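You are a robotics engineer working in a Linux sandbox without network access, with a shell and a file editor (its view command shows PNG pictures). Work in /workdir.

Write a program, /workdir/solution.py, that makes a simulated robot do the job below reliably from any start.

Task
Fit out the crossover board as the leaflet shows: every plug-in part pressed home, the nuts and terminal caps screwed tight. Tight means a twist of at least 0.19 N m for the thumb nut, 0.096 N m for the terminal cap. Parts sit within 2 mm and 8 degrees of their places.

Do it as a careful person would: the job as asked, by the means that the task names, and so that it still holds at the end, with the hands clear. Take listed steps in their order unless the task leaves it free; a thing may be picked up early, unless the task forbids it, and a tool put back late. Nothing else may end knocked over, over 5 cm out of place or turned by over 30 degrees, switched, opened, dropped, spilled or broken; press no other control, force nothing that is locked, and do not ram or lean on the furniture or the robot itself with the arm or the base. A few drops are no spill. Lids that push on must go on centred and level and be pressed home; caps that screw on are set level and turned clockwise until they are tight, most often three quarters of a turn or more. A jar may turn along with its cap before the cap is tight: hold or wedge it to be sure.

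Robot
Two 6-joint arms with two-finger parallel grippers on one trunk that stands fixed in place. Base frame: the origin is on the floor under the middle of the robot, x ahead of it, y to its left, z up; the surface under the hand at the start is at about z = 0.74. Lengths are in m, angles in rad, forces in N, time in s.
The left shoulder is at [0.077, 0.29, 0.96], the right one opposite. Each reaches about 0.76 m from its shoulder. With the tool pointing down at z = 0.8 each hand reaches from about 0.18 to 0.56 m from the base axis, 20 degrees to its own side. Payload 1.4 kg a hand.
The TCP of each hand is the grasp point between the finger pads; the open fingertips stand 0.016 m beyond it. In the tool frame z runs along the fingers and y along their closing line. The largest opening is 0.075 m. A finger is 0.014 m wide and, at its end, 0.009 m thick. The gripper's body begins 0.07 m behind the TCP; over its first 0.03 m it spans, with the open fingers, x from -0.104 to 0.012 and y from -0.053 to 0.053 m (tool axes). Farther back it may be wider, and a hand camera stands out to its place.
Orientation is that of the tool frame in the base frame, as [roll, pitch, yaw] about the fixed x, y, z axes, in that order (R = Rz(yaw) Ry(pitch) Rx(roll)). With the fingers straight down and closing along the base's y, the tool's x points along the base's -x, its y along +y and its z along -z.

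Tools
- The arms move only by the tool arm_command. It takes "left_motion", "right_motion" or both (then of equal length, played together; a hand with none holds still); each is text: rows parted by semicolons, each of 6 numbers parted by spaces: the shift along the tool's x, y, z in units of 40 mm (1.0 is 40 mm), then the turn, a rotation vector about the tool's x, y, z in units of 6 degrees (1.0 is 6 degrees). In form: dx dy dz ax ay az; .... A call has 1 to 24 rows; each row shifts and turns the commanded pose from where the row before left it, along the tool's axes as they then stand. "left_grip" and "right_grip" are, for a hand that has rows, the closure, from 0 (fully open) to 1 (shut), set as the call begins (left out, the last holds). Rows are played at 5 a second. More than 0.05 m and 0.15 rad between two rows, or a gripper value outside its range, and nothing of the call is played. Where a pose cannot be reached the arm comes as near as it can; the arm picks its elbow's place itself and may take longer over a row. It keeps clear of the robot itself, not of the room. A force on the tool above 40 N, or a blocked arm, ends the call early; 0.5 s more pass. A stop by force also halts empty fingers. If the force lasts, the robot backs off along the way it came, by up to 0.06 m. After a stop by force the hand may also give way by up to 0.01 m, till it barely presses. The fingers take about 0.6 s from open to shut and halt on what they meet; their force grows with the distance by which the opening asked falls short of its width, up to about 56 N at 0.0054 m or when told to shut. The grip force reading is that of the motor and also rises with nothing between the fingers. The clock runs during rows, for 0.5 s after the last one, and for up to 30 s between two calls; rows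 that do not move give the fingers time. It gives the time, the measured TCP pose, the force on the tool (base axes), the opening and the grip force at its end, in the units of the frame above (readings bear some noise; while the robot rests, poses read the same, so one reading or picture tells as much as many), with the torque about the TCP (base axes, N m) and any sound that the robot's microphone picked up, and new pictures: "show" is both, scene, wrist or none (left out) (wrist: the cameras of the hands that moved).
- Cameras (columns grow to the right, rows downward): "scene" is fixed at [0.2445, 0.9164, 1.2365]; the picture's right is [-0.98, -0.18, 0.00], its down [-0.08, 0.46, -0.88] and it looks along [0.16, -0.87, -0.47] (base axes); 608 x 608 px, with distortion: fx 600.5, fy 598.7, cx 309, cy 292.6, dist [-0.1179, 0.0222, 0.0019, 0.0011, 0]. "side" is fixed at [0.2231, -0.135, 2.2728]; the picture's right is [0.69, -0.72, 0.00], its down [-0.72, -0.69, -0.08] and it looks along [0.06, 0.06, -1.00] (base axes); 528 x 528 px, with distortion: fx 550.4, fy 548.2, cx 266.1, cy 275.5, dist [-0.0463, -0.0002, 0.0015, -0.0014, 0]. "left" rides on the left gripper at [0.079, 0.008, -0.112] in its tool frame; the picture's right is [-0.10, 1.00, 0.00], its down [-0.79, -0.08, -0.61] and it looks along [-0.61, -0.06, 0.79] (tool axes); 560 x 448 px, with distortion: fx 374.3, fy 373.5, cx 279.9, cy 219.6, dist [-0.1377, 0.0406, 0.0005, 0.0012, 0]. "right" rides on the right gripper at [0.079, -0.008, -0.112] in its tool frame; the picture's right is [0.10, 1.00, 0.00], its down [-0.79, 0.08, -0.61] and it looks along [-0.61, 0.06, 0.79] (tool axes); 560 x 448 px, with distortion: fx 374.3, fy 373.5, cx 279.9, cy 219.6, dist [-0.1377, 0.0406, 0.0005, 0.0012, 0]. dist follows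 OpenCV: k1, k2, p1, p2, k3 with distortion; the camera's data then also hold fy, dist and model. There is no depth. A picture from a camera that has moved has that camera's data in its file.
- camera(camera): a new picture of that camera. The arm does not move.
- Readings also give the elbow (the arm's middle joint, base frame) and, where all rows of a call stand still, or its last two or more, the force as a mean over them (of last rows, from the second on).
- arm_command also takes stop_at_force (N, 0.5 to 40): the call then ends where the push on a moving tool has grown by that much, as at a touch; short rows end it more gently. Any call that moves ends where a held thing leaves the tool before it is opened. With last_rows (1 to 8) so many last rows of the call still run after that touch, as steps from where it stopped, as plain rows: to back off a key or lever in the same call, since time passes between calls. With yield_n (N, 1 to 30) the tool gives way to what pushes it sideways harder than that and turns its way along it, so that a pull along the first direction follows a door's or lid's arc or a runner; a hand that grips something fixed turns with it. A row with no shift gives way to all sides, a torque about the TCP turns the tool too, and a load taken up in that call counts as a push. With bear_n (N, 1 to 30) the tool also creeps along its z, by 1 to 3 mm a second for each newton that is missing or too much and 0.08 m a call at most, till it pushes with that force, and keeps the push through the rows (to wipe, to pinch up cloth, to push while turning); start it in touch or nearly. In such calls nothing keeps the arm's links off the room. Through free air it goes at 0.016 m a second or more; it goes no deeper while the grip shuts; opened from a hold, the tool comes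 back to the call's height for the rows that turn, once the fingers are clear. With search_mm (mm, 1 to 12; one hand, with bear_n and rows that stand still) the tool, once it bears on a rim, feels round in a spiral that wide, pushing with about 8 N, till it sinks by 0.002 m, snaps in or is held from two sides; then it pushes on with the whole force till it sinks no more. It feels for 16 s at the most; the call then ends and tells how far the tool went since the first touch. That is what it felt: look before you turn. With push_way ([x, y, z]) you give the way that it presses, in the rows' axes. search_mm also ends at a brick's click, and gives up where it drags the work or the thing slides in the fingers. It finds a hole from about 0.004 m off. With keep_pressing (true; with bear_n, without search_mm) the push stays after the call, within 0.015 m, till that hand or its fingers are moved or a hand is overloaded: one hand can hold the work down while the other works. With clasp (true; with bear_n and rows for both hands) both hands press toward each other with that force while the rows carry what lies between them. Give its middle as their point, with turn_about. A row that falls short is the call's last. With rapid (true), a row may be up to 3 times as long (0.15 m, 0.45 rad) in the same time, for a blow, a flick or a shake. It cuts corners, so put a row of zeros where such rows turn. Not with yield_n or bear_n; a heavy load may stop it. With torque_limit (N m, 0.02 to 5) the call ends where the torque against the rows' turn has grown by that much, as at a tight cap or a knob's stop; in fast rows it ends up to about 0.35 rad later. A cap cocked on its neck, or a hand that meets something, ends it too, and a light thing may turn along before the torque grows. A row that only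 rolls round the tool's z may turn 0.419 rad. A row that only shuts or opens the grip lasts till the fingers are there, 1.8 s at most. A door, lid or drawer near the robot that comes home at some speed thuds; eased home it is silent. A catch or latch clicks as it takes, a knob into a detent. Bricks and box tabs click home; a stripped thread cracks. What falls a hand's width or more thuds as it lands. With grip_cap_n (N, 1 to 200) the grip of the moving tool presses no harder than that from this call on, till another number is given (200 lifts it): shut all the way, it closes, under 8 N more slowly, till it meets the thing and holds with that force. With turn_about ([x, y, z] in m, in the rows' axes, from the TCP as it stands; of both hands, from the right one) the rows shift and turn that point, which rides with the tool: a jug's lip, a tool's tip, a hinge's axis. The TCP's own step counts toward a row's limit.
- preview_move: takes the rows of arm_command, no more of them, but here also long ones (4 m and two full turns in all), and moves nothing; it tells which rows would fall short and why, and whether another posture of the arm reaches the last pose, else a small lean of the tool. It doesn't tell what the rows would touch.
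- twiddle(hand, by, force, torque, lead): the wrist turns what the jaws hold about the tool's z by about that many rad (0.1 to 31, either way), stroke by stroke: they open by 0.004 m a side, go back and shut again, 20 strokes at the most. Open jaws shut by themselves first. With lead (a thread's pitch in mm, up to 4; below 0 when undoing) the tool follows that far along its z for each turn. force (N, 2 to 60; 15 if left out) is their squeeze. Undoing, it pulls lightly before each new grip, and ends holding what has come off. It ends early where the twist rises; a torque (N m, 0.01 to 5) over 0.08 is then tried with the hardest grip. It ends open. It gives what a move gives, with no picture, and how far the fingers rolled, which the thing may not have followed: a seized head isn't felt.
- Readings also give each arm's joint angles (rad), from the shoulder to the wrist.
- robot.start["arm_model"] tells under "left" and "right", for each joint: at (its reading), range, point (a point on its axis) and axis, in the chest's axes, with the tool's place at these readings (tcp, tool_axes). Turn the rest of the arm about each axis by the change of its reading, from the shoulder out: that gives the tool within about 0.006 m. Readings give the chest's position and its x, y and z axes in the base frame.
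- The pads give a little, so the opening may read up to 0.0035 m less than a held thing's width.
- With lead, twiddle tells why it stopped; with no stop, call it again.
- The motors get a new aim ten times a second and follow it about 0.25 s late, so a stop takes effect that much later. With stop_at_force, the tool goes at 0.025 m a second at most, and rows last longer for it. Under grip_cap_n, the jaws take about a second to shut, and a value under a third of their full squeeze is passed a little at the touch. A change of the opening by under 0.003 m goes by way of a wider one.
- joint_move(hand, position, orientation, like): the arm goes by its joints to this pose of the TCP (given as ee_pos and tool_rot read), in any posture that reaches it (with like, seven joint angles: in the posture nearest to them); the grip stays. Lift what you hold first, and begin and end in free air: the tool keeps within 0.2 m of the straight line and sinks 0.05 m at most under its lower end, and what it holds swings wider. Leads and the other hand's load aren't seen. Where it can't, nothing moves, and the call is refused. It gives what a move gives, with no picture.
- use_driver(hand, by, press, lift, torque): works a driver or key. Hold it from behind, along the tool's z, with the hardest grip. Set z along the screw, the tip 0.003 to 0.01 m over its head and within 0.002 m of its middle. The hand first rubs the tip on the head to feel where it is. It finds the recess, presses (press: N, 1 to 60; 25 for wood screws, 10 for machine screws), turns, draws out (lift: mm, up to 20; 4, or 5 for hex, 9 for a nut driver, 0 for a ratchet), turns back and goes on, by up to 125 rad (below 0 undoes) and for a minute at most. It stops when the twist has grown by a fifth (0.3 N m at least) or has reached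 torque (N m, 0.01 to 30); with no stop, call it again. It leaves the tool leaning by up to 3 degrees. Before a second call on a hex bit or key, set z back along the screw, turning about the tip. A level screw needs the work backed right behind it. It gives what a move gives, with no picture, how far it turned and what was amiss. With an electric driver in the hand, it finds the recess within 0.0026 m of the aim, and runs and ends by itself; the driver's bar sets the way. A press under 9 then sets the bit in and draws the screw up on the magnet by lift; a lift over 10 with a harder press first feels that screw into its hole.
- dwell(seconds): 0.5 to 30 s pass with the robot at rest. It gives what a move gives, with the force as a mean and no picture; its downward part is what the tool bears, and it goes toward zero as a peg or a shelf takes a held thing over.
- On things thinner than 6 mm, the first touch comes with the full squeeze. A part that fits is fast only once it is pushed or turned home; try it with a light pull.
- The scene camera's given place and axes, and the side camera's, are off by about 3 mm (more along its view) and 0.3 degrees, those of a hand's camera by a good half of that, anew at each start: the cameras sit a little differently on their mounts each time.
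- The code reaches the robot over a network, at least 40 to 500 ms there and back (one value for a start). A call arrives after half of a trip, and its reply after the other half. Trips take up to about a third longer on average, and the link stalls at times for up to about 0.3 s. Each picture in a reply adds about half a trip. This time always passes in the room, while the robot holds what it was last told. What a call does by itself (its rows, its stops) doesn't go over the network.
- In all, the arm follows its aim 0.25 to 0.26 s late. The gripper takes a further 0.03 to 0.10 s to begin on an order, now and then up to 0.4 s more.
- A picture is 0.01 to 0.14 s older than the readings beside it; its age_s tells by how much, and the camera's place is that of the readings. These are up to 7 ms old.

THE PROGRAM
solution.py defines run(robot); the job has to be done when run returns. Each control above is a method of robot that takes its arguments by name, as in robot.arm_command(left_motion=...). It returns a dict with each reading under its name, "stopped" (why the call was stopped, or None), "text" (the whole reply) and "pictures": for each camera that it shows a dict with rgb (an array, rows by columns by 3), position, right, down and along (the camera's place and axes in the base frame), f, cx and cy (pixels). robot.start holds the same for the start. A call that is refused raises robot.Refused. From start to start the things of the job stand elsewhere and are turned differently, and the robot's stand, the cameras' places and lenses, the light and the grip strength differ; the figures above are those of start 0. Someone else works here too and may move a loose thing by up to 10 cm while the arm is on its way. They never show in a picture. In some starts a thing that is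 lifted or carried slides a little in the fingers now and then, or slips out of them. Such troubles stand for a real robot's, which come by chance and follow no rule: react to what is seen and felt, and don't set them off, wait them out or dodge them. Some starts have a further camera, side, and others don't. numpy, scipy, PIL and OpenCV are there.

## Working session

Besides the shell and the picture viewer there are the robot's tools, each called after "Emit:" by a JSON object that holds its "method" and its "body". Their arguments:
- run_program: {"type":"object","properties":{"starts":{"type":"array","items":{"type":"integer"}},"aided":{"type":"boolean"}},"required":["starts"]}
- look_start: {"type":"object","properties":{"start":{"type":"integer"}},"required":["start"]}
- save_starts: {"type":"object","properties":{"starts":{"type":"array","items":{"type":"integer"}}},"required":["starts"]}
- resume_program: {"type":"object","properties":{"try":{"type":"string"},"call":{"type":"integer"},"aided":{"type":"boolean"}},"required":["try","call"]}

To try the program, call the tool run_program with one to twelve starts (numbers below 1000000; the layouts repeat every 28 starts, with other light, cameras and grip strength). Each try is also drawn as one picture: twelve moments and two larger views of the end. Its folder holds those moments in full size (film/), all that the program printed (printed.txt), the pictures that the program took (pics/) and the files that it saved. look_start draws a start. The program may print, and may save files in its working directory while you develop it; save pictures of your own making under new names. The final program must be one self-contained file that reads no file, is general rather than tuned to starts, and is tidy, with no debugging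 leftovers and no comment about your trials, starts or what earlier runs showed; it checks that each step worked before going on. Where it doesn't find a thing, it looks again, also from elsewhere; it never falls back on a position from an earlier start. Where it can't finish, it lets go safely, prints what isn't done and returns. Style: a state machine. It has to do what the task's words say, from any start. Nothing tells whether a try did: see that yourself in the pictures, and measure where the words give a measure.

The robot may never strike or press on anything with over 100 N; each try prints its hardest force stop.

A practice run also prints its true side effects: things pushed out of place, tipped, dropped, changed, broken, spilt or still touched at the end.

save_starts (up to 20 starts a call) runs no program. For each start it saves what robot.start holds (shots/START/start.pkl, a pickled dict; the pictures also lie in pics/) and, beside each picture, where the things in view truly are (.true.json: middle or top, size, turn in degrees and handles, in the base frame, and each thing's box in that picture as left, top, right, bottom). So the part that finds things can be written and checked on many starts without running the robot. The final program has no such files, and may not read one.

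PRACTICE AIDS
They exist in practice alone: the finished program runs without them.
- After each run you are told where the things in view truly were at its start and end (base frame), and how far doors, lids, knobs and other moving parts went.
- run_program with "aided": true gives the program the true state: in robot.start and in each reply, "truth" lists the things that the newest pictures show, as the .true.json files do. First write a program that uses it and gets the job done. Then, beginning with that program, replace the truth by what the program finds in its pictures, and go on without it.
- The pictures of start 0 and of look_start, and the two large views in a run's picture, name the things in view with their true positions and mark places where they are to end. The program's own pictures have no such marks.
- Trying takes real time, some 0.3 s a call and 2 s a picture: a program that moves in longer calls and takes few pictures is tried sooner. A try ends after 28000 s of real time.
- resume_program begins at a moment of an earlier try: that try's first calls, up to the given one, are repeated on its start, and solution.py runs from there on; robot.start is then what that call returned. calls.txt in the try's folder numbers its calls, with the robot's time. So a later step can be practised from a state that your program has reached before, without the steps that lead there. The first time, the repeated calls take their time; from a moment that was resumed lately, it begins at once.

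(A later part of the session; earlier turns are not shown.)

```bash
cd /workdir; cat src/h_rig.py src/i_move.py
```

```text
from g_space import *


# ----------------------------------------------------------------- the arms

STICTION = np.array([3.0, 7.0, 5.0, 4.0, 4.5, 4.5]) * 1e-3
STIFFNESS = np.array([80, 80, 80, 10, 10, 10.0])
ROW_UNITS = np.repeat([40, 6 * DEG], 3)
ROW_SHIFT, ROW_TURN = 42.0, 0.135


class Trouble(Exception):
    """A step did not work out."""


class Arm:
    """One arm: its readings, the aim that its motors hold, and what it carries."""

    def __init__(self, side, calibration, reply):
        self.side, self.calibration = side, calibration
        self.joints = self.aim = inverse(inv(ARM_BASE[side]) @ read_pose(reply, side))
        self.heading = self.sense = np.zeros(6)
        self.trim = np.eye(4)
        self.load = None
        self.read(reply)

    def read(self, reply):
        joints = inverse(inv(ARM_BASE[self.side]) @ read_pose(reply, self.side))
        self.sense = np.clip(self.sense + self.heading * np.abs(joints - self.joints) / 0.003, -1, 1)
        self.joints = joints
        self.opening = 1000 * reply[self.side + '_grip_width']
        self.squeeze = reply[self.side + '_grasp_force']
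        self.force = np.array(reply.get(self.side + '_mean force', reply[self.side + '_wrist_force']), float)

    def aim_through(self, aims):
        """The rows of arm_command that take the motors through these aims."""
        aims = np.vstack([self.aim, aims])
        for step in np.diff(aims, axis=0):
            self.heading = np.where(np.abs(step) > 0.0005, np.sign(step), self.heading)
        self.aim = aims[-1]
        poses = forward(aims)
        rows = untwist(inv(poses[:-1]) @ poses[1:]) / ROW_UNITS
        return ';'.join(' '.join(f'{value:.6f}' for value in row) for row in rows)

    @property
    def pose(self):
        return self.calibration.tool(self.side, self.joints, self.sense) @ self.trim

    @property
    def mount(self):
        return self.calibration.arms[self.side]['mount']

    @property
    def hand(self):
        return Hand(self.pose, self.opening)

    def solve(self, pose):
        return self.calibration.joints(self.side, pose @ inv(self.trim))

    def tool(self, joints):
        return self.calibration.tool(self.side, joints)

    def links(self, joints):
        balls = link_balls(self.calibration.true_joints(self.side, joints))
        balls[..., :3] = apply(self.calibration.arms[self.side]['origin'], balls[..., :3])
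        return balls

    def balls(self, joints, opening=None):
        """The whole arm, with what it carries, as balls."""
        hand = hand_balls(self.opening if opening is None else opening)
        if self.load:
            hand = np.vstack([hand, place_balls(self.load.in_hand, part_balls(self.load.kind))])
        return np.concatenate([self.links(joints), place_balls(self.tool(joints), hand)], -2)

    def can_take(self, joints, room=0.05):
        """Whether the joints are in range, with the hand clear of its own arm."""
        fine = joint_room(joints) > room
        links = link_balls(joints[fine])
        fine[fine] = ((ball_gaps(place_balls(forward(joints[fine]), BODY_BALLS[[0, 2, -1]]), links[:, :6]) > 5)
                      & (links[:, 6, 0] * np.cos(joints[fine][:, 0]) + links[:, 6, 1] * np.sin(joints[fine][:, 0]) > 90))
        return fine

    def strain(self, joints, point, force, torque=(0, 0, 0)):
        """How far beyond the joints the motors have to aim for a force (N) at a point of the tool, and a torque (N m)."""
        poses = self.tool(joints[..., None, :] + 1e-4 * np.vstack([np.zeros(6), np.eye(6)])) @ shift(point)
        moves = untwist(inv(poses[..., :1, :, :]) @ poses[..., 1:, :, :]) / 1e-4
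        axes = np.swapaxes(poses[..., 0, :3, :3], -1, -2)
        wrench = np.concatenate([axes @ np.multiply(force, 1e-3)[..., None], axes @ np.asarray(torque, float)[..., None]], -2)
        return (moves @ wrench)[..., 0] / STIFFNESS

    def aims(self, path):
        """Aims that draw the joints along the path in spite of their friction."""
        slack, aims = self.aim - self.joints, []
        for joints, step in zip(path, np.diff(np.vstack([self.joints, path]), axis=0)):
            slack = np.clip(slack + 1.5 * step, np.minimum(slack, -STICTION), np.maximum(slack, STICTION))
            aims.append(joints + slack)
        return np.array(aims)


def pace(paths, speed=1.0):
    """Dense joint paths of any lengths as rows of one length that start and end gently."""
    fine = np.linspace(0, 1, 100)

    def at(path, shares):
        return np.stack([np.interp(shares, np.linspace(0, 1, len(path)), column) for column in path.T], -1)

    effort = 1e-6
    for path in paths.values():
        poses = forward(at(path, fine))
        steps = untwist(inv(poses[:-1]) @ poses[1:])
        effort = np.maximum(effort, np.maximum(norm(steps[:, :3]) / ROW_SHIFT, norm(steps[:, 3:]) / ROW_TURN))
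    spent = np.concatenate([[0], np.cumsum(effort)])
    count = int(spent[-1] / speed * 1.1 + 1.7)
    weights = np.minimum(1, 0.5 * np.minimum(np.arange(count) + 1.2, count - np.arange(count)))
    shares = np.interp(np.cumsum(weights) / weights.sum() * spent[-1], spent, fine)
    return {key: at(path, shares) for key, path in paths.items()}


class Rig:
    """Both arms, moved and read in the board frame."""

    def __init__(self, robot):
        self.robot = robot
        self.calibration = Calibration()
        self.arms = [Arm(side, self.calibration, robot.start) for side in SIDES]

    def other(self, arm):
        return self.arms[1 - self.arms.index(arm)]

    def call(self, tool, **arguments):
        reply = getattr(self.robot, tool)(**arguments)
        for arm in self.arms:
            arm.read(reply)
        return reply

    def play(self, aims, grips=None, hold=0, show='none', **options):
        """Send the motors through the aims; grips are openings in mm."""
        aims = {arm: np.vstack([rows] + [rows[-1:]] * hold) for arm, rows in aims.items()}
        count = len(next(iter(aims.values())))
        for first in range(0, count, 24):
            arguments = {arm.side + '_grip': float(np.clip(1 - opening / OPEN, 0, 1)) for arm, opening in (grips or {}).items()}
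            for arm, rows in aims.items():
                arguments[arm.side + '_motion'] = arm.aim_through(rows[first:first + 24])
            reply = self.call('arm_command', show=show if first + 24 >= count else 'none', **arguments, **options)
            if reply['stopped']:
                self.anchor(*aims)
                break
        return reply

    @staticmethod
    def anchor(*arms):
        """Take it that the motors aim near to where the joints are."""
        for arm in arms:
            arm.aim = arm.joints + np.clip(arm.aim - arm.joints, -1.5 * STICTION, 1.5 * STICTION)

    def follow(self, paths, speed=1.0, **options):
        """Move the arms together along joint paths."""
        rows = pace({arm: np.vstack([arm.joints, path]) for arm, path in paths.items()}, speed)
        return self.play({arm: arm.aims(path) for arm, path in rows.items()}, **options)

    def press(self, arm, point, force, torque=(0, 0, 0), rows=3, **options):
        """Stay put, and build up a force at a point of the tool, and a torque."""
        goal = arm.joints + arm.strain(arm.joints, point, force, torque)
        return self.play({arm: np.linspace(arm.aim, goal, rows + 1)[1:]}, hold=2, **options)

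    def line(self, arm, pose):
        path = arm.solve(between(arm.pose, pose, 8))
        if joint_room(path).min() < -0.02:
            raise Trouble('a pose is out of reach')
        return path

    def slide(self, arm, pose, speed=0.3, **options):
        """Move the tool on a straight line."""
        return self.follow({arm: self.line(arm, pose)}, speed, **options)

    def settle(self, arm, pose, focus=(0, 0, FINGER_TIP), within=1.0, tries=3):
        """Nudge the tool until its point focus is where pose puts it; returns the miss that is left."""
        focus = np.asarray(focus, float)
        for attempt in range(tries + 1):
            miss = apply(pose, focus) - apply(arm.pose, focus)
            if attempt == tries or not within < norm(miss) < 6:
                return miss
            self.play({arm: (arm.aim + arm.solve(shift(0.8 * miss) @ arm.pose) - arm.solve(arm.pose))[None]}, hold=1)

    def grip(self, arm, opening, **options):
        return self.play({arm: arm.aim[None]}, {arm: opening}, **options)

    def view(self, arm, picture):
        view = View(picture, arm.pose @ arm.mount)
        view.free = hand_mask(view, arm.mount, arm.opening + 2 * bool(arm.load))
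        view.hands = [each.hand for each in self.arms]
        return view

    def learn(self, arm, view, solids):
        """Look for the board in a fresh view; where it shows, improve the calibration and the view's pose."""
        calibration, side = self.calibration, arm.side
        if view.sees(view.project(PRINT_LINES[:, 2])).sum() < 14:
            return False
        found = track_board(view, solids, np.clip(2 * calibration.doubt(side, arm.joints), 1.5, 8))
        if found is None:
            return False
        pose, information = found[:2]
        calibration.add(side, arm.joints, arm.sense, pose, information)
        calibration.fit(1)
        expected = calibration.camera(side, arm.joints, arm.sense) @ PIVOT
        gain = np.linalg.solve(information + np.linalg.inv(3 * calibration.MISFIT), information)
        view.pose = expected @ twist(gain @ untwist(inv(expected) @ pose @ PIVOT)) @ inv(PIVOT)
        arm.trim = inv(calibration.tool(side, arm.joints, arm.sense)) @ view.pose @ inv(arm.mount)
        view.hands = [each.hand for each in self.arms]
        return True
from h_rig import *
from itertools import islice


# ------------------------------------------------------- moving about the bench

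PARKED = {side: inverse(inv(ARM_BASE[side]) @ downward([290, 440 * sign, 1000], 0.3 * sign))
          for side, sign in zip(SIDES, (1, -1))}
TRAVEL_GAP = 14.0


class Part:
    """A part, with its pose on the bench or in a hand; rough means that only its whereabouts are known."""

    def __init__(self, kind, pose, rough=False):
        self.kind, self.pose, self.rough = kind, pose, rough
        self.in_hand = None
        self.place = None

    @property
    def solids(self):
        kind = self.kind
        if self.rough and kind.pitch:
            return [Solid(shift(self.pose[:3, 3]), [norm(kind.half[1:]) + 5] * 2 + [15], True)]
        body = Solid(self.pose, kind.half + 2 * self.rough, kind.round)
        if not kind.pitch or self.place:
            return [body]
        pins = self.pose @ shift([0, 0, -kind.half[2] - PIN_LENGTH / 2])
        return [body, Solid(pins, [1, kind.pitch / 2 + 1, PIN_LENGTH / 2])]


class Mover(Rig):
    """The rig, with what it knows of the things around it."""

    def __init__(self, robot):
        super().__init__(robot)
        self.parts = []
        self.backdrop = [BACK_OF_BENCH]
        self.random = np.random.default_rng(0)

    def things(self, skip=None):
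        """What stands on the board and the table."""
        return FITTINGS + [solid for part in self.parts if part is not skip and part.in_hand is None for solid in part.solids]

    def obstacles(self, skip=None):
        pedestal = Solid(self.calibration.arms['base'] @ PEDESTAL.pose, PEDESTAL.half)
        return [TABLE_TOP, pedestal] + self.backdrop + BOARD + RAILS + self.things(skip)

    def room(self, arm, joints, opening=None, skip=None):
        """How far the arm keeps from the obstacles at each set of joint angles."""
        return gaps(arm.balls(joints, opening)[..., 1:, :], self.obstacles(skip))

    @staticmethod
    def room_between(a, a_joints, b, b_joints):
        """How far two arms keep from each other."""
        a_balls, b_balls, links = a.balls(a_joints), b.balls(b_joints), len(LINK_BALLS) + 2
        return np.min([hand_gaps(a_balls, b.tool(b_joints), b.opening), hand_gaps(b_balls, a.tool(a_joints), a.opening),
                       ball_gaps(a_balls[..., :links, :], b_balls[..., :links, :]) - 10], 0)

    def raised(self, arm, joints, height):
        lifted = self.calibration.joints(arm.side, shift([0, 0, height]) @ arm.tool(joints))
        return lifted if joint_room(lifted) > 0.02 else np.clip(joints + np.array([0, -1.5, 1, 0, 0, 0]) * height / 400,
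                                                                JOINT_LOW + 0.03, JOINT_HIGH - 0.03)

    def routes(self, arm, goal, opening=None):
        """Joint paths to the goal that keep clear of the obstacles, the plainest first."""
        start = arm.joints
        detours = [[]]
        for height in (50, 110):
            up, over = self.raised(arm, start, height), self.raised(arm, goal, height)
            detours += [[self.raised(arm, (start + goal) / 2, height)], [up], [over], [up, over]]
        detours += [[up, PARKED[arm.side], over]]
        detours += [[up, (up + over) / 2 + self.random.normal(0, 0.4, 6), over] for _ in range(25)]
        for detour in detours:
            path = interpolate([start] + detour + [goal])
            if arm.can_take(path[2:-2], -0.03).all():
                room = self.room(arm, path, opening)
                if keeps_clear(room, TRAVEL_GAP):
                    yield path

    def travel(self, goals, grips=None, **options):
        """Take one arm or both to joint angles; an arm without a goal makes way if it has to."""
        grips = grips or {}
        goals = {arm: goals.get(arm, arm.joints) for arm in self.arms} | goals
        moving = [arm for arm in self.arms if goals[arm] is not arm.joints]
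        openings = {arm: max(arm.opening, grips.get(arm, 0)) for arm in self.arms}
        paths = {arm: next(self.routes(arm, goals[arm], openings[arm]), None) for arm in moving}
        if any(path is None for path in paths.values()):
            raise Trouble('there is no clear way')
        if not self.pass_each_other(paths):
            idle = self.other(moving[0]) if len(moving) == 1 else None
            aside = {idle: next(self.routes(idle, PARKED[idle.side]), idle.joints[None])} if idle else {}
            if not (idle and self.pass_each_other(paths | aside)):
                return self.travel_in_turn({arm: goals[arm] for arm in moving}, grips, **options)
            paths |= aside
        return self.run_paths(paths, grips, **options)

    def run_paths(self, paths, grips=None, **options):
        for arm in paths:
            arm.trim = np.eye(4)
        reply = self.follow(paths, grips={arm: grips[arm] for arm in grips or {} if arm in paths}, hold=1, **options)
        self.anchor(*paths)
        if reply['stopped']:
            raise Trouble('a move was stopped: ' + reply['stopped'])
        return reply

    def pass_each_other(self, paths):
        rows = pace({arm: paths.get(arm, np.array([arm.joints] * 2)) for arm in self.arms}, 0.6)
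        a, b = (np.vstack([arm.joints, rows[arm]]) for arm in self.arms)
        return keeps_clear(self.room_between(self.arms[0], a, self.arms[1], b), 20)

    def travel_in_turn(self, goals, grips, **options):
        """Park whichever arm is in the way, then move one arm after the other."""
        waiting, reply = list(goals), None
        unparked = [arm for arm in self.arms[::-1] if arm not in goals] + waiting[::-1]
        while waiting:
            moves = [(arm, goals[arm], waiting) for arm in waiting] + [(arm, PARKED[arm.side], unparked) for arm in unparked]
            for arm, goal, queue in moves:
                others = [each for each in waiting if each is not arm]
                blocked = self.room_between(arm, goal, self.other(arm), self.other(arm).joints) < 2
                if blocked or (queue is unparked and arm in goals and arm not in waiting):
                    continue
                routes = islice(self.routes(arm, goal, max(arm.opening, grips.get(arm, 0))), 8)
                path = next((path for path in routes if self.pass_each_other({arm: path})), None)
                if path is not None:
                    last = queue is waiting and not others
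                    reply = self.run_paths({arm: path}, grips, **(options if last else {}))
                    queue.remove(arm)
                    break
            else:
                raise Trouble('the arms are in each other\'s way')
        return reply

    def picture(self, camera, reply=None):
        """The camera's picture in the reply, or else a new one."""
        return (reply or {}).get('pictures', {}).get(camera) or self.robot.camera(camera=camera)['pictures'][camera]

    def look(self, arm, reply=None):
        view = self.view(arm, self.picture(arm.side, reply))
        carried = [Solid(each.pose @ each.load.in_hand, each.load.kind.half + 2, each.load.kind.round)
                   for each in self.arms if each.load]
        self.learn(arm, view, self.things() + carried + [self.other(arm).hand] * self.are_close())
        return view

    def are_close(self):
        return bool(norm(self.arms[0].pose[:3, 3] - self.arms[1].pose[:3, 3]) < 330)

    def viewpoints(self, arm, target, distances=(180, 240), elevations=(55, 88), apart_from=(), aims=(2, 19), count=1):
        """Joint angles at which the hand's camera has the target ahead of its fingers, the nearest first."""
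        draw = lambda low, high: self.random.uniform(low, high, 3000)
        bearing = turn(2, draw(-np.pi, np.pi)) @ turn(1, (90 + draw(*elevations)) * DEG)
        cameras = (shift(target) @ bearing @ shift(-draw(*distances)[:, None] * EZ) @ turn(2, draw(-np.pi, np.pi))
                   @ turn(0, -draw(*aims) * DEG))
        joints = self.calibration.joints(arm.side, cameras @ inv(arm.mount))
        cost = norm((joints - arm.joints) * [2, 2, 1.5, 1, 1, 0.7]) + 0.004 * norm(cameras[:, :3, 3] - target)
        cost += 2 * np.maximum(0.6 + (cameras @ inv(arm.mount))[:, 2, 2], 0)
        for view in apart_from:
            cost += 6 * np.maximum(0.55 - norm(unit(view.eye - target) + bearing[:, :3, 2]), 0)
        order = np.flatnonzero(arm.can_take(joints, 0.06))
        order, found = order[np.argsort(cost[order])], []
        for batch in (order[:8], order[8:80]):
            if len(batch) and len(found) < count:
                found += list(joints[batch[self.room(arm, joints[batch], None if arm.load else OPEN) > 20]])
        return found[:count]

    def look_from(self, arm, joints):
        return self.look(arm, self.go_alone(arm, joints, None if arm.load else OPEN))

    def go_alone(self, arm, joints, opening=None):
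        """Take an arm to joint angles and a picture from there, with the other arm out of the way."""
        idle = self.other(arm)
        goals = {arm: joints} | ({idle: PARKED[idle.side]} if np.abs(idle.joints - PARKED[idle.side]).max() > 0.1 else {})
        return self.travel(goals, {arm: opening} if opening else {}, show='wrist' if len(goals) == 1 else 'none')


def keeps_clear(room, gap):
    """Whether a path keeps the gap, or near its ends at least no less than the ends themselves."""
    steps = np.arange(len(room))
    return bool(np.all(room >= np.minimum(gap, np.minimum(room[0] + steps, room[-1] + steps[::-1]) - 1.5)))
```

```bash
cd /workdir; cat src/j_grasp.py src/k_see.py src/l_work.py
```

```text
from i_move import *


# ------------------------------------------------------------------- grasps
# A grasp is the tool's pose in the part's frame.

APPROACH = 42.0
MARGINS = (7.0, 4.5, 3.0)


class Grasps:
    """A set of grasps of one kind of part, each with the width held and a cost."""

    def __init__(self, kind, poses, cost=None):
        self.kind, self.poses = kind, poses
        self.width = np.full(len(poses), float(kind.size[0])) if kind.round else np.abs(poses[:, :3, 1]) @ kind.size
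        self.cost = np.zeros(len(poses)) if cost is None else cost

    def __len__(self):
        return len(self.poses)

    def __getitem__(self, which):
        return Grasps(self.kind, self.poses[which], self.cost[which])

    def best(self, count):
        return self[np.argsort(self.cost)[:count]]

    def firmness(self):
        """The area (mm2) of the part's flank that lies well inside the pads."""
        half = self.kind.half
        low, high = self.kind.flank
        up, across = np.linspace(low + 0.5, high - 0.5, 12), np.linspace(-0.9, 0.9, 1 if self.kind.round else 8)
        breadth = np.full(len(self), 5.0) if self.kind.round else half[:2].sum() - self.width / 2
        sideways = np.cross(self.poses[:, :3, 1], EZ) * (breadth * (not self.kind.round))[:, None]
        points = (up[:, None, None] * EZ + across[:, None] * sideways[:, None, None]).reshape(len(self), -1, 3)
        x, _, z = np.moveaxis(apply(inv(self.poses), points), -1, 0)
        depth = np.min([7 - np.abs(x), FINGER_TIP - z, z + 8], 0)
        return np.clip(depth / 3, 0, 1).mean(1) * 2 * (high - low) * breadth


def grasp_family(kind, closings, approach, tilts, offsets, depth_step):
    """Grasps that close along the given axes and come from near the given direction, all in the part's frame."""
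    reach = norm(kind.half)
    places = shift([[x, 0, z] for x in offsets for z in np.arange(-reach - 12, reach - 8, depth_step)])
    turns = np.array([frame(np.cross(closing, approach), approach - closing * (closing @ approach), np.zeros(3))
                      for closing in closings])
    grasps = Grasps(kind, ((turns[:, None] @ turn(1, np.array(tilts) * DEG))[:, :, None] @ places).reshape(-1, 4, 4))
    firmness = grasps.firmness()
    grasps.cost = 60 / (firmness + 1)
    return grasps[firmness > 24]


def closing_axes(kind, count=12):
    angles = np.arange(count if kind.round else 4) * 2 * np.pi / (count if kind.round else 4)
    return np.stack([np.cos(angles), np.sin(angles), 0 * angles], -1)


def varied(grasps, count):
    """The cheapest few grasps for each direction of the tool and each height of the fingertips on the part."""
    grasps = grasps.best(len(grasps))
    heights = np.round((grasps.poses[:, 2, 3] + FINGER_TIP * grasps.poses[:, 2, 2]) / 3)
    keys = np.c_[np.round(grasps.poses[:, :3, 1:3].reshape(-1, 6), 2), heights * bool(grasps.kind.pitch)] + 0.0
    group = np.unique(keys, axis=0, return_inverse=True)[1].ravel()
    order = np.argsort(group, kind='stable')
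    return grasps[np.sort(order[np.arange(len(order)) - np.searchsorted(group[order], group[order]) < count])]


def hands_apart(kind, grasp, others):
    """How far two hands keep from each other when the part goes from the grasp to each of the others."""
    width = Grasps(kind, grasp[None]).width[0]
    relative = inv(grasp) @ others.poses
    room = np.full(len(others), -1.0)
    for taken in np.unique(others.width.round()):
        which = np.flatnonzero(others.width.round() == taken)
        gap = np.full(len(which), np.inf)
        for giver, taker, back in ((width, taken + 2 * MARGINS[1], 0), (width + 2 * MARGINS[2], taken, 0),
                                   (width, taken + 2 * MARGINS[1], 15), (width + 2 * MARGINS[2], taken, -15)):
            live = gap > 1
            poses = shift([0, 0, -min(back, 0)]) @ relative[which[live]] @ shift([0, 0, -max(back, 0)])
            gap[live] = np.minimum(gap[live], np.minimum(
                hand_gaps(place_balls(poses, hand_balls(taker)), np.eye(4), giver),
                hand_gaps(place_balls(inv(poses), hand_balls(giver)), np.eye(4), taker)))
        room[which] = gap
    return room


class Planner(Mover):
    """Chooses how to take a part, and how to pass it between the hands until one can fit it."""

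    def posture_cost(self, arm, tools, lift):
        """What speaks against each tool pose, which has to be in reach also when lifted; infinite if out of reach."""
        joints = self.calibration.joints(arm.side, np.stack([tools, lift @ tools]))
        fine = arm.can_take(joints[0], 0.03) & (joint_room(joints[1]) > 0.03)
        return np.where(fine, 0.04 / np.maximum(joint_room(joints).min(0), 0.01), np.inf), joints[0]

    def hand_room(self, tools, openings, obstacles):
        """How far the hand keeps from the obstacles on its way in; only the fingertips may go down to the table."""
        balls = np.array([hand_balls(opening) for opening in openings]).reshape(len(tools), -1, 4)
        room = np.full(len(tools), np.inf)
        for back in (0, 8, 20):
            balls_there = np.concatenate([apply(tools @ shift([0, 0, -back]), balls[..., :3]), balls[..., 3:]], -1)
            balls_there[..., 3] += np.clip(0.08 * (6 - balls[..., 2]), 0, 6)
            room = np.minimum(room, gaps(balls_there, obstacles[1:], 8.0))
            room = np.minimum(room, 5 * gaps(balls_there, obstacles[:1], 2.0))
        return room

    def sift(self, arm, grasps, pose, margins, skip, depths):
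        """The grasps of a part at this pose that the arm can take, with their costs and the fingers' margins."""
        tools = pose @ grasps.poses
        tips = apply(tools, np.array([[-6, 0, FINGER_TIP], [6, 0, FINGER_TIP]]))
        grasps = grasps[(tips[..., 2].min(1) > TABLE + 0.5) & (tools[:, 2, 2] < -0.6)]
        tools = pose @ grasps.poses
        grasps.cost = grasps.cost + self.posture_cost(arm, tools, shift([0, 0, 30]))[0] + 5 * (1 + tools[:, 2, 2])
        grasps = grasps[np.isfinite(grasps.cost)]
        grasps = varied(grasps, depths).best(700)
        margin, obstacles = np.zeros(len(grasps)), self.obstacles(skip)
        for each in margins:
            open_ = np.flatnonzero(margin == 0)
            if len(open_):
                room = self.hand_room(pose @ grasps.poses[open_], np.minimum(grasps.width[open_] + 2 * each, OPEN), obstacles)
                margin[open_[room > 1]] = each
                grasps.cost[open_[room > 1]] += 0.8 / room[room > 1] + 2 / each
        grasps, margin = grasps[margin > 0], margin[margin > 0]
        if len(grasps):
            joints = self.calibration.joints(arm.side, pose @ grasps.poses)
            clear = gaps(arm.links(joints)[:, 1:], obstacles) > 8
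            grasps, margin = grasps[clear], margin[clear]
        order = np.argsort(grasps.cost)
        return grasps[order], margin[order]

    def pick_grasps(self, arm, part):
        kind, down = part.kind, -part.pose[2, :3]
        if kind.round and abs(down[2]) < 0.8:
            closings = np.outer([1, -1], unit(np.cross(down, EZ)))
        else:
            closings = [axis for axis in closing_axes(kind, 24) if abs(axis @ down) < 0.6]
        offsets = range(-12, 13, 3) if kind.pitch and len(closings) < 5 else (0,)
        grasps = grasp_family(kind, closings, down, range(-40, 41, 10), offsets, 1.0)
        return self.sift(arm, grasps, part.pose, MARGINS, part, 4 if kind.pitch else 3)

    def fitting_grasps(self, arm, place):
        """Grasps with which the arm can put a plug-in part into its socket, either way round."""
        kind = place.kind
        grasps = grasp_family(kind, closing_axes(kind), -EZ, (-35, -25, -12, 0, 12, 25, 35), (-4, 0, 4), 2.5)
        grasps = grasps[apply(grasps.poses, FINGER_POINTS)[..., 2].min(1) > 2.5 - kind.half[2]]
        pressed = apply(grasps.poses, np.array([[0, 0, 8.0]]))[:, 0]
        grasps.cost += 0.01 * norm(pressed[:, :2]) ** 2
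        grasps = varied(self.sift(arm, grasps, place.pose, MARGINS[2:], None, 3)[0], 2).best(150)
        return Grasps(kind, np.concatenate([grasps.poses, turn(2, np.pi) @ grasps.poses]), np.tile(grasps.cost, 2))

    def meeting(self, giver, grasp, taken):
        """Joint angles at which the giver offers the part, and at which the taker waits to close in; or None."""
        taker = self.other(giver)
        middle = apply(self.calibration.arms['base'], np.array([0, 0, 0.0]))[1]
        spots = self.random.uniform([-70, middle - 130, 75], [70, middle + 130, 230], (6000, 3))
        parts = twist(np.c_[spots, Rotation.random(6000, self.random).as_rotvec()])
        parts = parts[((parts @ grasp)[:, 2, 2] < 0.35) & ((parts @ taken)[:, 2, 2] < 0.35)]
        cost, stands = 0.002 * parts[:, 2, 3], []
        for arm, tools in ((giver, parts @ grasp), (taker, parts @ taken)):
            joints = self.calibration.joints(arm.side, np.stack([tools, tools @ shift([0, 0, -APPROACH])]))
            room = joint_room(joints).min(0)
            cost += np.where(room > 0.08, 0.08 / np.maximum(room, 0.08) + 0.15 * norm(joints[0] - arm.joints), np.inf)
            stands.append(joints)
        best = np.argsort(cost)[:16]
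        best = best[np.isfinite(cost[best])]
        if not len(best):
            return None
        give, take, wait = stands[0][0, best], stands[1][0, best], stands[1][1, best]
        fine = giver.can_take(give) & taker.can_take(take) & (ball_gaps(giver.links(give), taker.links(take)) > 20)
        for arm, joints in ((giver, give), (giver, stands[0][1, best]), (taker, take), (taker, wait)):
            fine &= self.room(arm, joints) > 20
        fine &= hand_gaps(giver.links(give), taker.tool(take), 40) > 15
        fine &= hand_gaps(taker.links(take), giver.tool(give), 40) > 15
        return (give[fine][0], wait[fine][0]) if fine.any() else None

    def takers(self, giver, kind, grasp, choices, count):
        """The best of the choices that the other hand can take over from the giver's grasp, with their costs."""
        choices = choices[choices.poses[:, :3, 2] @ grasp[:3, 2] < 0.45]
        room = hands_apart(kind, grasp, choices)
        choices.cost = choices.cost + 4 / np.maximum(room, 0.1)
        choices = choices[room > 2]
        choices = varied(choices, 1).best(count)
        for taken, cost in zip(choices.poses, choices.cost):
            if self.meeting(giver, grasp, taken):
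                yield taken, cost

    def next_grasp(self, giver, kind, grasp, fitting, twice):
        """The grasp with which the other hand should take the part, and the cost of the way on from there."""
        taker = self.other(giver)
        if not twice:
            return next(self.takers(giver, kind, grasp, fitting[taker], 6), (None, np.inf))
        best = (None, np.inf)
        for taken, cost in islice(self.takers(giver, kind, grasp, passing_grasps(kind), 30), 12):
            if cost + 3 + fitting[giver].cost.min(initial=np.inf) < best[1]:
                total = cost + 3 + self.next_grasp(taker, kind, taken, fitting, False)[1]
                best = (taken, total) if total < best[1] else best
        return best


@lru_cache(None)
def passing_grasps(kind):
    """Grasps from all sides, for a hand that only holds a part between two others."""
    families = [grasp_family(kind, closing_axes(kind, 8), -EZ, range(0, 360, 22), (-7, -3.5, 0, 3.5, 7), 3.0)]
    grasps = families[0]
    grasps = grasps[(grasps.cost < 1.2) & (grasps.poses[:, 2, 2] > -0.5)]
    grasps.cost = grasps.cost + np.random.default_rng(0).uniform(0, 0.6, len(grasps))
    return varied(grasps, 1)
from j_grasp import *


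# ------------------------------------------------------------------- looking

class Looker(Planner):
    """Finds the board, and measures the parts."""

    def scene_view(self, picture):
        return View(picture, self.calibration.arms['base'] @ camera_pose(picture))

    def find_leaflet(self, views, low, high):
        sheet = search_leaflet([self.scene_view(self.robot.start['pictures']['scene'])] + views, low, high)
        self.backdrop = [BACK_OF_BENCH, Solid(sheet @ shift([57, 0, 140]), [62, 216, 165])]

    def seat_cameras(self):
        for arm in self.arms:
            view = self.view(arm, self.robot.start['pictures'][arm.side])
            seat, support, information = fit_seat(view, arm.side, arm.opening)
            if support > 0.4:
                self.calibration.seats[arm.side] = (seat, np.linalg.cholesky(information).T)
        self.calibration.fit()

    def lock_on(self, arm):
        """Search a view from high above for the board, and take it as the arm's first sighting."""
        calibration, views = self.calibration, []
        for _ in range(4):
            for joints in self.viewpoints(arm, np.zeros(3), (300, 350), (55, 85), views, (8, 16)):
                views.append(self.view(arm, self.picture(arm.side, self.go_alone(arm, joints))))
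                view, fits = views[-1], []
                area = min(3 * calibration.doubt(arm.side, arm.joints), 130)
                for view.pose in search_board(view, area, np.array([-5, -2.5, 0, 2.5, 5]) * DEG)[:4]:
                    fits.append(track_board(view, FITTINGS, 8) or (None, None, 0))
                view.pose, information, good = max(fits, key=lambda fit: fit[2])[:3]
                if good >= 40:
                    calibration.add(arm.side, arm.joints, arm.sense, view.pose, information)
                    calibration.fit(4)
                    return view
                view.pose = arm.pose @ arm.mount
        raise Trouble('the board is not to be found')

    def calibrate(self, arm, count):
        """Look at the board in the postures about which the least is known."""
        views = []
        for _ in range(count):
            target = np.array([0, self.random.uniform(-70, 70), 0])
            choices = self.viewpoints(arm, target, (190, 260), (50, 88), count=40)
            if choices:
                doubts = np.array([self.calibration.doubt(arm.side, joints) for joints in choices])
                views.append(self.look_from(arm, choices[np.argmin(np.abs(doubts - 4))]))
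        return views

    def find_board(self):
        self.seat_cameras()
        self.find_leaflet([], (50, -340), (380, 340))
        views = []
        for arm in self.arms:
            views.append(self.lock_on(arm))
            self.find_leaflet(views, (120, -280), (300, 280))
            views += self.calibrate(arm, 5)
        return views

    def measure(self, part, views, reach):
        """Fit a resting part to the views, within reach of where it is thought to be."""
        kind, (x, y, _) = part.kind, part.pose[:3, 3]
        solids = BOARD + RAILS + self.things(part)
        poses = np.concatenate([resting_poses(kind, x, y, level) for level in (TABLE, 0)
                                if level < 0 or gaps(np.array([[x, y, 0, reach]]), BOARD + RAILS) < 10])
        moves = square_grid(reach, 1.5, (-1.5, 1.5))
        guesses = best_few(poses, moves, outline_scores(kind, views, poses, moves, solids), 5)
        fits = [fit_part(kind, views, pose, spread_along(inv(pose), [5, 5, 2], [1, 1, 8]), solids) for pose in guesses]
        pose, support, _ = max(fits, key=lambda fit: fit[1])
        if kind.pitch:
            variants = pin_variants(kind, pose)
            pose = variants[np.argmax(pin_evidence(kind, views, variants, solids))]
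        part.pose, part.rough = pose, False
        return support

    def inspect(self, arm, part, reach=15):
        views = []
        for _ in range(2):
            views += [self.look_from(arm, joints) for joints in self.viewpoints(arm, part.pose[:3, 3], apart_from=views)]
        return self.measure(part, views, reach), views
from k_see import *


# ------------------------------------------------------------------ handling

class Worker(Looker):
    """Picks parts up, passes them on and puts them in their places."""

    def close_in(self, arm, tool):
        for back, speed in ((10, 0.4), (0, 0.15)):
            self.slide(arm, tool @ shift([0, 0, -back]), speed, hold=1)
            self.settle(arm, tool @ shift([0, 0, -back]))

    def take(self, arm, part, width):
        """Shut the fingers on the part, which comes to lie in the middle between them."""
        self.grip(arm, 0, hold=1)
        if not -4.5 < arm.opening - width < 1.5:
            raise Trouble(f'the fingers missed the {part.kind.name}')
        held = inv(arm.pose) @ part.pose
        held[1, 3] = 0
        return held

    def refit_in_hand(self, arm, views, shifts=(2, 0.4, 2), turns=(0.7, 4, 0.7)):
        part = arm.load
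        pose, support, _ = fit_part(part.kind, views, arm.pose @ part.in_hand, spread_along(inv(part.in_hand), shifts, turns))
        part.in_hand = inv(arm.pose) @ pose
        return support

    def pick(self, arm, part, grasp, margin):
        width = Grasps(part.kind, grasp[None]).width[0]
        reply = self.go_alone(arm, arm.solve(part.pose @ grasp @ shift([0, 0, -APPROACH])), min(width + 2 * margin, OPEN))
        view = self.look(arm, reply)
        part.pose, support, _ = fit_part(part.kind, [view], part.pose, spread_along(inv(part.pose), [3, 3, 0.7], [0.5, 0.5, 2]),
                                         BOARD + RAILS + self.things(part), (8, 5, 3, 2))
        self.close_in(arm, part.pose @ grasp)
        part.in_hand, arm.load = self.take(arm, part, width), part
        reply = self.slide(arm, shift([0, 0, 30]) @ arm.pose, show='wrist')
        return support, self.refit_in_hand(arm, [self.look(arm, reply)])

    def hand_over(self, giver, taken):
        taker, part = self.other(giver), giver.load
        width = Grasps(part.kind, taken[None]).width[0]
        offer, wait = self.meeting(giver, inv(part.in_hand), taken)
        reply = self.travel({giver: offer, taker: wait}, {taker: width + 2 * MARGINS[1]}, show='wrist')
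        views = [self.look(arm, reply) for arm in (giver, taker)]
        self.refit_in_hand(giver, views[:1])
        first = giver.pose @ part.in_hand
        part.pose, support, _ = fit_part(part.kind, views[1:], first, spread_along(np.eye(4), [1.5] * 3, [1] * 3), (), (8, 5, 3, 2))
        self.close_in(taker, part.pose @ taken)
        held = self.take(taker, part, width)
        self.grip(giver, giver.opening + 2 * MARGINS[2] + 2)
        part.in_hand, giver.load, taker.load = held, None, part
        reply = self.follow({arm: self.line(arm, arm.pose @ shift([0, 0, -25])) for arm in self.arms}, 0.3, show='wrist')
        return support, untwist(inv(first) @ part.pose), self.refit_in_hand(taker, [self.look(arm, reply) for arm in self.arms][::1 if taker.side == 'left' else -1][:1])

    def best_turn(self, arm, place):
        """The pose at its place in which the arm can best put down the part that it holds."""
        part = arm.load
        poses = place.pose @ turn(2, np.arange(0, 360, 180 if part.kind.pitch else 7.5) * DEG)
        tools = poses @ inv(part.in_hand)
        cost, joints = self.posture_cost(arm, tools, shift([0, 0, 15 + place.mouth - place.z]))
        room = self.hand_room(tools, [arm.opening + 8] * len(tools), self.obstacles())
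        return poses[np.argmin(cost + 2 / np.maximum(room, 0.01) + 0.05 * norm(joints - arm.joints))]
```

```bash
cd /workdir; cat dev/exp7.py dev/exp9.py dev/harness.py dev/aid.py dev/build.py dev/replay.py
```

```text
def hover(robot, m, arm, part, place, off=(0, 0, 0)):
    pose = m.best_turn(arm, place); lift = place.mouth - place.z + PIN_LENGTH * bool(part.kind.pitch)
    m.go_alone(arm, arm.solve(shift([0, 0, lift + 25]) @ pose @ inv(part.in_hand)))
    reply = m.slide(arm, shift([0, 0, lift + 7]) @ pose @ inv(part.in_hand), hold=1, show='wrist'); v = m.look(arm, reply); h0 = part.in_hand
    log('inhand', m.refit_in_hand(arm, [v]), show(inv(h0) @ part.in_hand), 'trim', show(arm.trim))
    tell(robot, m, 'hover', arm, pose)
    return pose, lift
def peck(robot, m, arm, pose, lift, off, F=2.5, **o):
    G = inv(arm.load.in_hand); point = arm.load.in_hand[:3, 3]
    q = arm.solve(shift([[off[0], off[1], lift + z] for z in (6, 6, 6, 4, 2, 0.5, -1, -2)]) @ pose @ G)
    aims = np.vstack([q, q[-1] + arm.strain(q[-1], point, [0, 0, -F / 2]), q[-1] + arm.strain(q[-1], point, [0, 0, -F])])
    return m.play({arm: aims}, hold=2, **o)
def run(robot):
    robot = Recorder(robot); m = Worker(robot); t0 = time.process_time(); trace(robot, m)
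    try:
        m.find_board(); L, R = m.arms
        m.parts = [Part(k, shift(c), True) for k, c, t in truths(m, robot.start)]
        for place in (SOCKETS[7], SOCKETS[8], SOCKETS[3]):
            kind = place.kind
            part = min([p for p in m.parts if p.kind is kind], key=lambda p: norm(p.pose[:3, 3] - [-100, 250, 0])); arm = L
            log(kind.name, 'inspect', m.inspect(arm, part, 21)[0], show(part.pose))
            picks, margin = m.pick_grasps(arm, part); fit = {R: m.fitting_grasps(R, place)}
            ok = np.flatnonzero((picks.poses[:, 2, 3] < -3) & (picks.poses[:, 2, 0] > 0.5))[:12]
            res = [(m.next_grasp(L, kind, picks.poses[k], fit, False), k) for k in ok]
            (taken, c), k = min(res, key=lambda r: r[0][1] + picks.cost[r[1]]); log('plan', len(ok), c, picks.poses[k][:3].T, taken[:3].T)
            log('pick', m.pick(arm, part, picks.poses[k], margin[k]), show(picks.poses[k] @ part.in_hand)); tell(robot, m, 'lifted', arm)
            log('hand', *m.hand_over(L, taken), show(taken @ part.in_hand)); arm = R; tell(robot, m, 'taken', arm)
            pose, lift = hover(robot, m, arm, part, place)
            for off in ((3, 0), (0, 2.5), (-2, 0), (0, -1.5), (1, 0), (0, 0), (0, 0)):
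                r = peck(robot, m, arm, pose, lift, off); tell(robot, m, f'peck {off}', arm, pose)
            point = part.in_hand[:3, 3]
            for F in (5, 8, 12, 16, 22, 0, -4, 0):
                q = arm.joints; goal = q + arm.strain(q, point, [0, 0, -F])
                r = m.play({arm: np.linspace(arm.aim, goal, 4)[1:]}, hold=2, show='wrist' if F in (5, 22) else 'none'); tell(robot, m, f'press {F}', arm, pose); log('    ', extra(r).split('|')[1:] or '', true_near(m, r, kind, pose[:3, 3]) if r.get('pictures') else '')
            m.grip(arm, arm.opening + 10, hold=1); tell(robot, m, 'opened', arm, pose); arm.load = None; part.in_hand = None; part.pose = pose; part.place = place
            r = m.slide(arm, arm.pose @ shift([0, 0, -35]), show='wrist', hold=1); log(true_near(m, r, kind, pose[:3, 3]))
    except Exception:
        log(traceback.format_exc())
def hover(robot, m, arm, part, place, pose=None):
    pose = m.best_turn(arm, place) if pose is None else pose; lift = place.mouth - place.z + PIN_LENGTH * bool(part.kind.pitch)
    m.go_alone(arm, arm.solve(shift([0, 0, lift + 25]) @ pose @ inv(part.in_hand)))
    reply = m.slide(arm, shift([0, 0, lift + 7]) @ pose @ inv(part.in_hand), hold=1, show='wrist'); v = m.look(arm, reply); h0 = part.in_hand
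    log('inhand', m.refit_in_hand(arm, [v], (1, .4, .7)), show(inv(h0) @ part.in_hand), 'trim', show(arm.trim))
    return pose, lift
def peck(robot, m, arm, pose, lift, off, F=2.0, **o):
    G = inv(arm.load.in_hand); point = arm.load.in_hand[:3, 3]
    q = arm.solve(shift([[off[0], off[1], lift + z] for z in (6, 6, 6, 4, 2, 0, -2, -4, -5)]) @ pose @ G)
    aims = np.vstack([q, q[-1] + arm.strain(q[-1], point, [0, 0, -F / 2]), q[-1] + arm.strain(q[-1], point, [0, 0, -F])])
    return m.play({arm: aims}, hold=2, **o)
def where(arm, pose): return (arm.pose @ arm.load.in_hand)[:3, 3] - pose[:3, 3]
def run(robot):
    robot = Recorder(robot); m = Worker(robot); t0 = time.process_time()
    try:
        m.find_board(); L, R = m.arms; arm = R
        m.parts = [Part(k, shift(c), True) for k, c, t in truths(m, robot.start)]
        m.parts.append(Part(BLACK_CAP, shift(m.scene_view(robot.start['pictures']['side']).on_level([276, 165], -7)), True))
        for kind, place in ((SMALL_COIL, PLACES[2]), (NUT, PLACES[5]), (BLACK_CAP, PLACES[7])):
            part = min([p for p in m.parts if p.kind is kind], key=lambda p: norm(p.pose[:3, 3] - [0, -250, 0]))
            log(kind.name, 'inspect', m.inspect(arm, part, 24)[0], part.pose[:3, 3])
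            part.pose = shift(part.pose[:3, 3])
            picks, margin = m.pick_grasps(arm, part)
            log('pick', m.pick(arm, part, picks.poses[0], margin[0]), show(picks.poses[0] @ part.in_hand))
            G = inv(part.in_hand); angles = np.arange(-360, 360.1, 5) * DEG; pose = None
            if kind.torque:
                q = arm.solve(place.pose @ turn(2, angles) @ G); ok = arm.can_take(q, 0.1) & (q[:, 2] > 0.6) & (np.abs(np.gradient(q[:, 5])) < 0.5)
                runs = np.split(np.arange(len(ok)), np.flatnonzero(np.diff(ok.astype(int))) + 1); best = max((r for r in runs if ok[r[0]]), key=len)
                span = min(angles[best[-1]] - angles[best[0]], 200 * DEG); pose = place.pose @ turn(2, angles[best[-1]]); log('span', span / DEG, len(best) * 5)
            pose, lift = hover(robot, m, arm, part, place, pose); G = inv(part.in_hand); point = part.in_hand[:3, 3]
            bias = np.zeros(2)
            for off in ((5, 0), (0, 4), (-3, 0), (0, -2), (0, 0)) if kind is BLACK_CAP else ((0, 0), (0, 0)):
                r = peck(robot, m, arm, pose, lift, bias + off); p = where(arm, pose); tell(robot, m, f'peck {off}', arm, pose)
                if p[2] > lift - 2.5: bias += 0.6 * (off - p[:2])
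            if kind.torque:
                width = arm.opening; z = z0 = where(arm, pose)[2]
                def swing(a, b, z, push, wait, speed, **o):
                    rows = pace({arm: arm.solve(shift([0, 0, z]) @ pose @ turn(2, np.linspace(a, b, 20)) @ G)}, speed)[arm]
                    aims = arm.aims(rows) + arm.strain(rows, point, [0, 0, -push])
                    return m.play({arm: np.vstack([arm.aim] * wait + [aims])}, hold=1, rapid=speed > 1, **o)
                for k in range(25):
                    r = swing(0, -span, z, 2.0 * (k == 0), 4 * (k > 0), 1 if k == 0 else 1.8, torque_limit=0.1, show='wrist' if kind is NUT and k % 4 == 0 else 'none', grips={arm: 0}, grip_cap_n=10); tell(robot, m, f'stroke {k}', arm, pose); log('    ', true_near(m, r, NUT, pose[:3, 3])) if r['pictures'] else 0
                    if r['stopped']: break
                    if k == 0:
                        m.press(arm, point, [0, 0, 4]); tell(robot, m, 'pull', arm, pose); m.press(arm, point, [0, 0, 0])
                    if arm.opening < width - 5: return
                    z = max(z - 0.8 * span / 2 / np.pi, 0)
                    swing(-span, 0, z, 0, 2, 1.8, grips={arm: width + 14}); tell(robot, m, 'back', arm, pose)
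                if r['stopped']:
                    log(extra(r)); arm.aim = arm.joints.copy(); m.grip(arm, 0, grip_cap_n=200, hold=3); tell(robot, m, 'hard', arm, pose)
                    for T in (0.1, 0.15, 0.2, 0.25, 0.3, 0.4, 0.5, 0.6, 0.8, 1.0, 1.3):
                        r = m.press(arm, point, [0, 0, 0], [0, 0, -T], show='wrist' if kind is NUT else 'none'); tell(robot, m, f'twist {T}', arm, pose); log('    ', true_near(m, r, NUT, pose[:3, 3]) if kind is NUT else '', extra(r).split('|')[1:])
                    m.press(arm, point, [0, 0, 0]); tell(robot, m, 'eased', arm, pose)
            else:
                q = arm.solve(shift([[0, 0, z] for z in np.linspace(where(arm, pose)[2], -1, 8)]) @ pose @ G)
                r = m.play({arm: np.vstack([q, q[-1] + arm.strain(q[-1], point, [0, 0, -2])])}, hold=2); tell(robot, m, 'down', arm, pose)
            m.play({arm: arm.joints[None]}, {arm: min(arm.opening + 14, 75)}, hold=1); arm.load = None; part.in_hand = None; part.pose = pose; part.place = place
            r = m.slide(arm, shift([0, 0, 45]) @ arm.pose, show='wrist', hold=1); log(true_near(m, r, kind, pose[:3, 3]))
    except Exception:
        log(traceback.format_exc())
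import pickle
import time
import traceback
import sys
import numpy as np
np.set_printoptions(precision=2, suppress=True, linewidth=200)
LOGF = [None]


def log(*a):
    if LOGF[0] is None:
        LOGF[0] = open('log.txt', 'w')
    print(*a, file=LOGF[0], flush=True)


class Recorder:
    """Passes calls on to the robot and records them (pictures lie in pics/)."""

    def __init__(self, robot):
        self._robot = robot
        self.start = robot.start
        self.Refused = robot.Refused
        self.count = 0
        self.last = robot.start
        self._file = open('calls.pkl', 'wb')
        self._save('start', {}, robot.start)

    def _save(self, name, args, reply):
        if isinstance(reply, dict):
            reply = dict(reply)
            reply['pictures'] = {k: {a: b for a, b in p.items() if a != 'rgb'} for k, p in reply.get('pictures', {}).items()}
        pickle.dump((name, args, reply), self._file)
        self._file.flush()

    def __getattr__(self, name):
        def call(**args):
            try:
                reply = getattr(self._robot, name)(**args)
            except self._robot.Refused as e:
                self._save(name, args, 'REFUSED ' + str(e))
                log('REFUSED', name, e)
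                raise
            self.count += 1
            self.last = reply
            self._save(name, args, reply)
            return reply
        return call
from harness import *
KINDS = {p.kind.name: p.kind for p in PLACES}
def truths(m, reply):
    T = reply['truth']; T = T['things'] if isinstance(T, dict) else T
    return [(KINDS[t['name']], apply(m.calibration.arms['base'], 1000 * np.array(t['centre'])), t) for t in T if t['name'] in KINDS]
def true_near(m, reply, kind, p):
    c = [t for t in truths(m, reply) if t[0] is kind]
    if not c: return None
    t = min(c, key=lambda t: norm(t[1] - p))[2]
    return t['centre'], t['yaw'], t['tilt'], t['foot_top_z']
def show(T): v = untwist(T); return np.r_[v[:3], v[3:] / DEG]
def tell(robot, m, tag, arm, ref=None, focus=None):
    r = robot.last
    held = arm.load.in_hand if arm.load else np.eye(4)
    if focus is not None: held = focus
    log(f'  #{robot.count} t{r["clock"]:.0f} {tag}', show(inv(ref) @ arm.pose @ held) if ref is not None else (arm.pose @ held)[:3, 3], 'F', arm.force.round(1), 'T', np.array(r.get(arm.side + '_wrist_torque', 0)), 'lag', ((arm.aim - arm.joints) * 1e3).round(), 'op', round(arm.opening, 1), arm.squeeze, r.get('stopped') or '')
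def extra(r): return ' | '.join(l for l in r['text'].splitlines() if not l.startswith(('left_', 'right_', 'clock', 'chest', 'truth')))[:400]
def trace(robot, m):
    settle = m.settle
    def settle2(arm, pose, *a, **k):
        n = robot.count; e0 = show(inv(pose) @ arm.pose); e = settle(arm, pose, *a, **k); log(f'  #{robot.count} settle', robot.count - n, e0, '->', e); return e
    m.settle = settle2
import sys,re,glob,os
os.chdir('/workdir')
files=sorted(glob.glob('src/[a-z]_*.py'))
args=sys.argv[1:]
upto=[a for a in args if len(a)==1]
if upto: files=[f for f in files if f[4]<=upto[0]]
extra=[a for a in args if len(a)>1]
parts=[];imports=[]
head=open('src/head.txt').read() if os.path.exists('src/head.txt') else ''
for f in files+extra:
    body=[]
    for line in open(f).read().splitlines():
        if re.match(r'from ([a-z]_\w+|harness) import \*',line): continue
        if re.match(r'(import|from) ',line):
            if line not in imports: imports.append(line)
            continue
        body.append(line)
    parts.append('\n'.join(body).strip('\n'))
std=[l for l in imports if not re.search('numpy|cv2|scipy',l)];ext=[l for l in imports if l not in std]
key=lambda l:(l.startswith('from'),l)
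open('solution.py','w').write(head+'\n'.join(sorted(std,key=key))+'\n\n'+'\n'.join(sorted(ext,key=key))+'\n\n'+'\n\n\n'.join(parts)+'\n')
compile(open('solution.py').read(),'solution.py','exec')
print(len(open('solution.py').read().splitlines()),'lines')
import sys,os,importlib.util,tempfile
sys.path.insert(0,'/workdir/dev')
from rec import calls,load
import numpy as np
class Done(BaseException): pass
class Replay:
    class Refused(Exception): pass
    def __init__(s,run,upto=None):
        s.C=calls(run);s.n=0;s.upto=upto or len(s.C)-1;s.start=s.full(0)
    def full(s,n):
        r=dict(s.C[n][2]);r['pictures']={k:load(p) for k,p in r['pictures'].items()};return r
    def __getattr__(s,name):
        def call(**a):
            if s.n>=s.upto: raise Done()
            s.n+=1
            if s.C[s.n][0]!=name: print('DIVERGED at',s.n,s.C[s.n][0],name);raise Done()
            if isinstance(s.C[s.n][2],str): raise s.Refused(s.C[s.n][2])
            return s.full(s.n)
        return call
def module(path):
    spec=importlib.util.spec_from_file_location('sol',path);S=importlib.util.module_from_spec(spec);sys.modules['sol']=S;spec.loader.exec_module(S);return S
def replay(run,upto=None,path=None,prepare=None):
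    """Returns the module, the rig, and the views (call number, side, view)."""
    d=f'/workdir/runs/{run}';S=module(path or d+'/solution.py');R=Replay(run,upto);rigs=[];views=[]
    init,view=S.Rig.__init__,S.Rig.view
    def init2(self,*a): rigs.append(self);init(self,*a)
    def view2(self,arm,p): v=view(self,arm,p);v.file=p['file'];views.append((R.n,arm.side,v));return v
    S.Rig.__init__,S.Rig.view=init2,view2
    if prepare: prepare(S,R)
    here=os.getcwd();os.makedirs('/tmp/replay',exist_ok=True);os.chdir('/tmp/replay')
    try: S.run(R)
    except Done: pass
    os.chdir(here);return S,rigs[0],views
```

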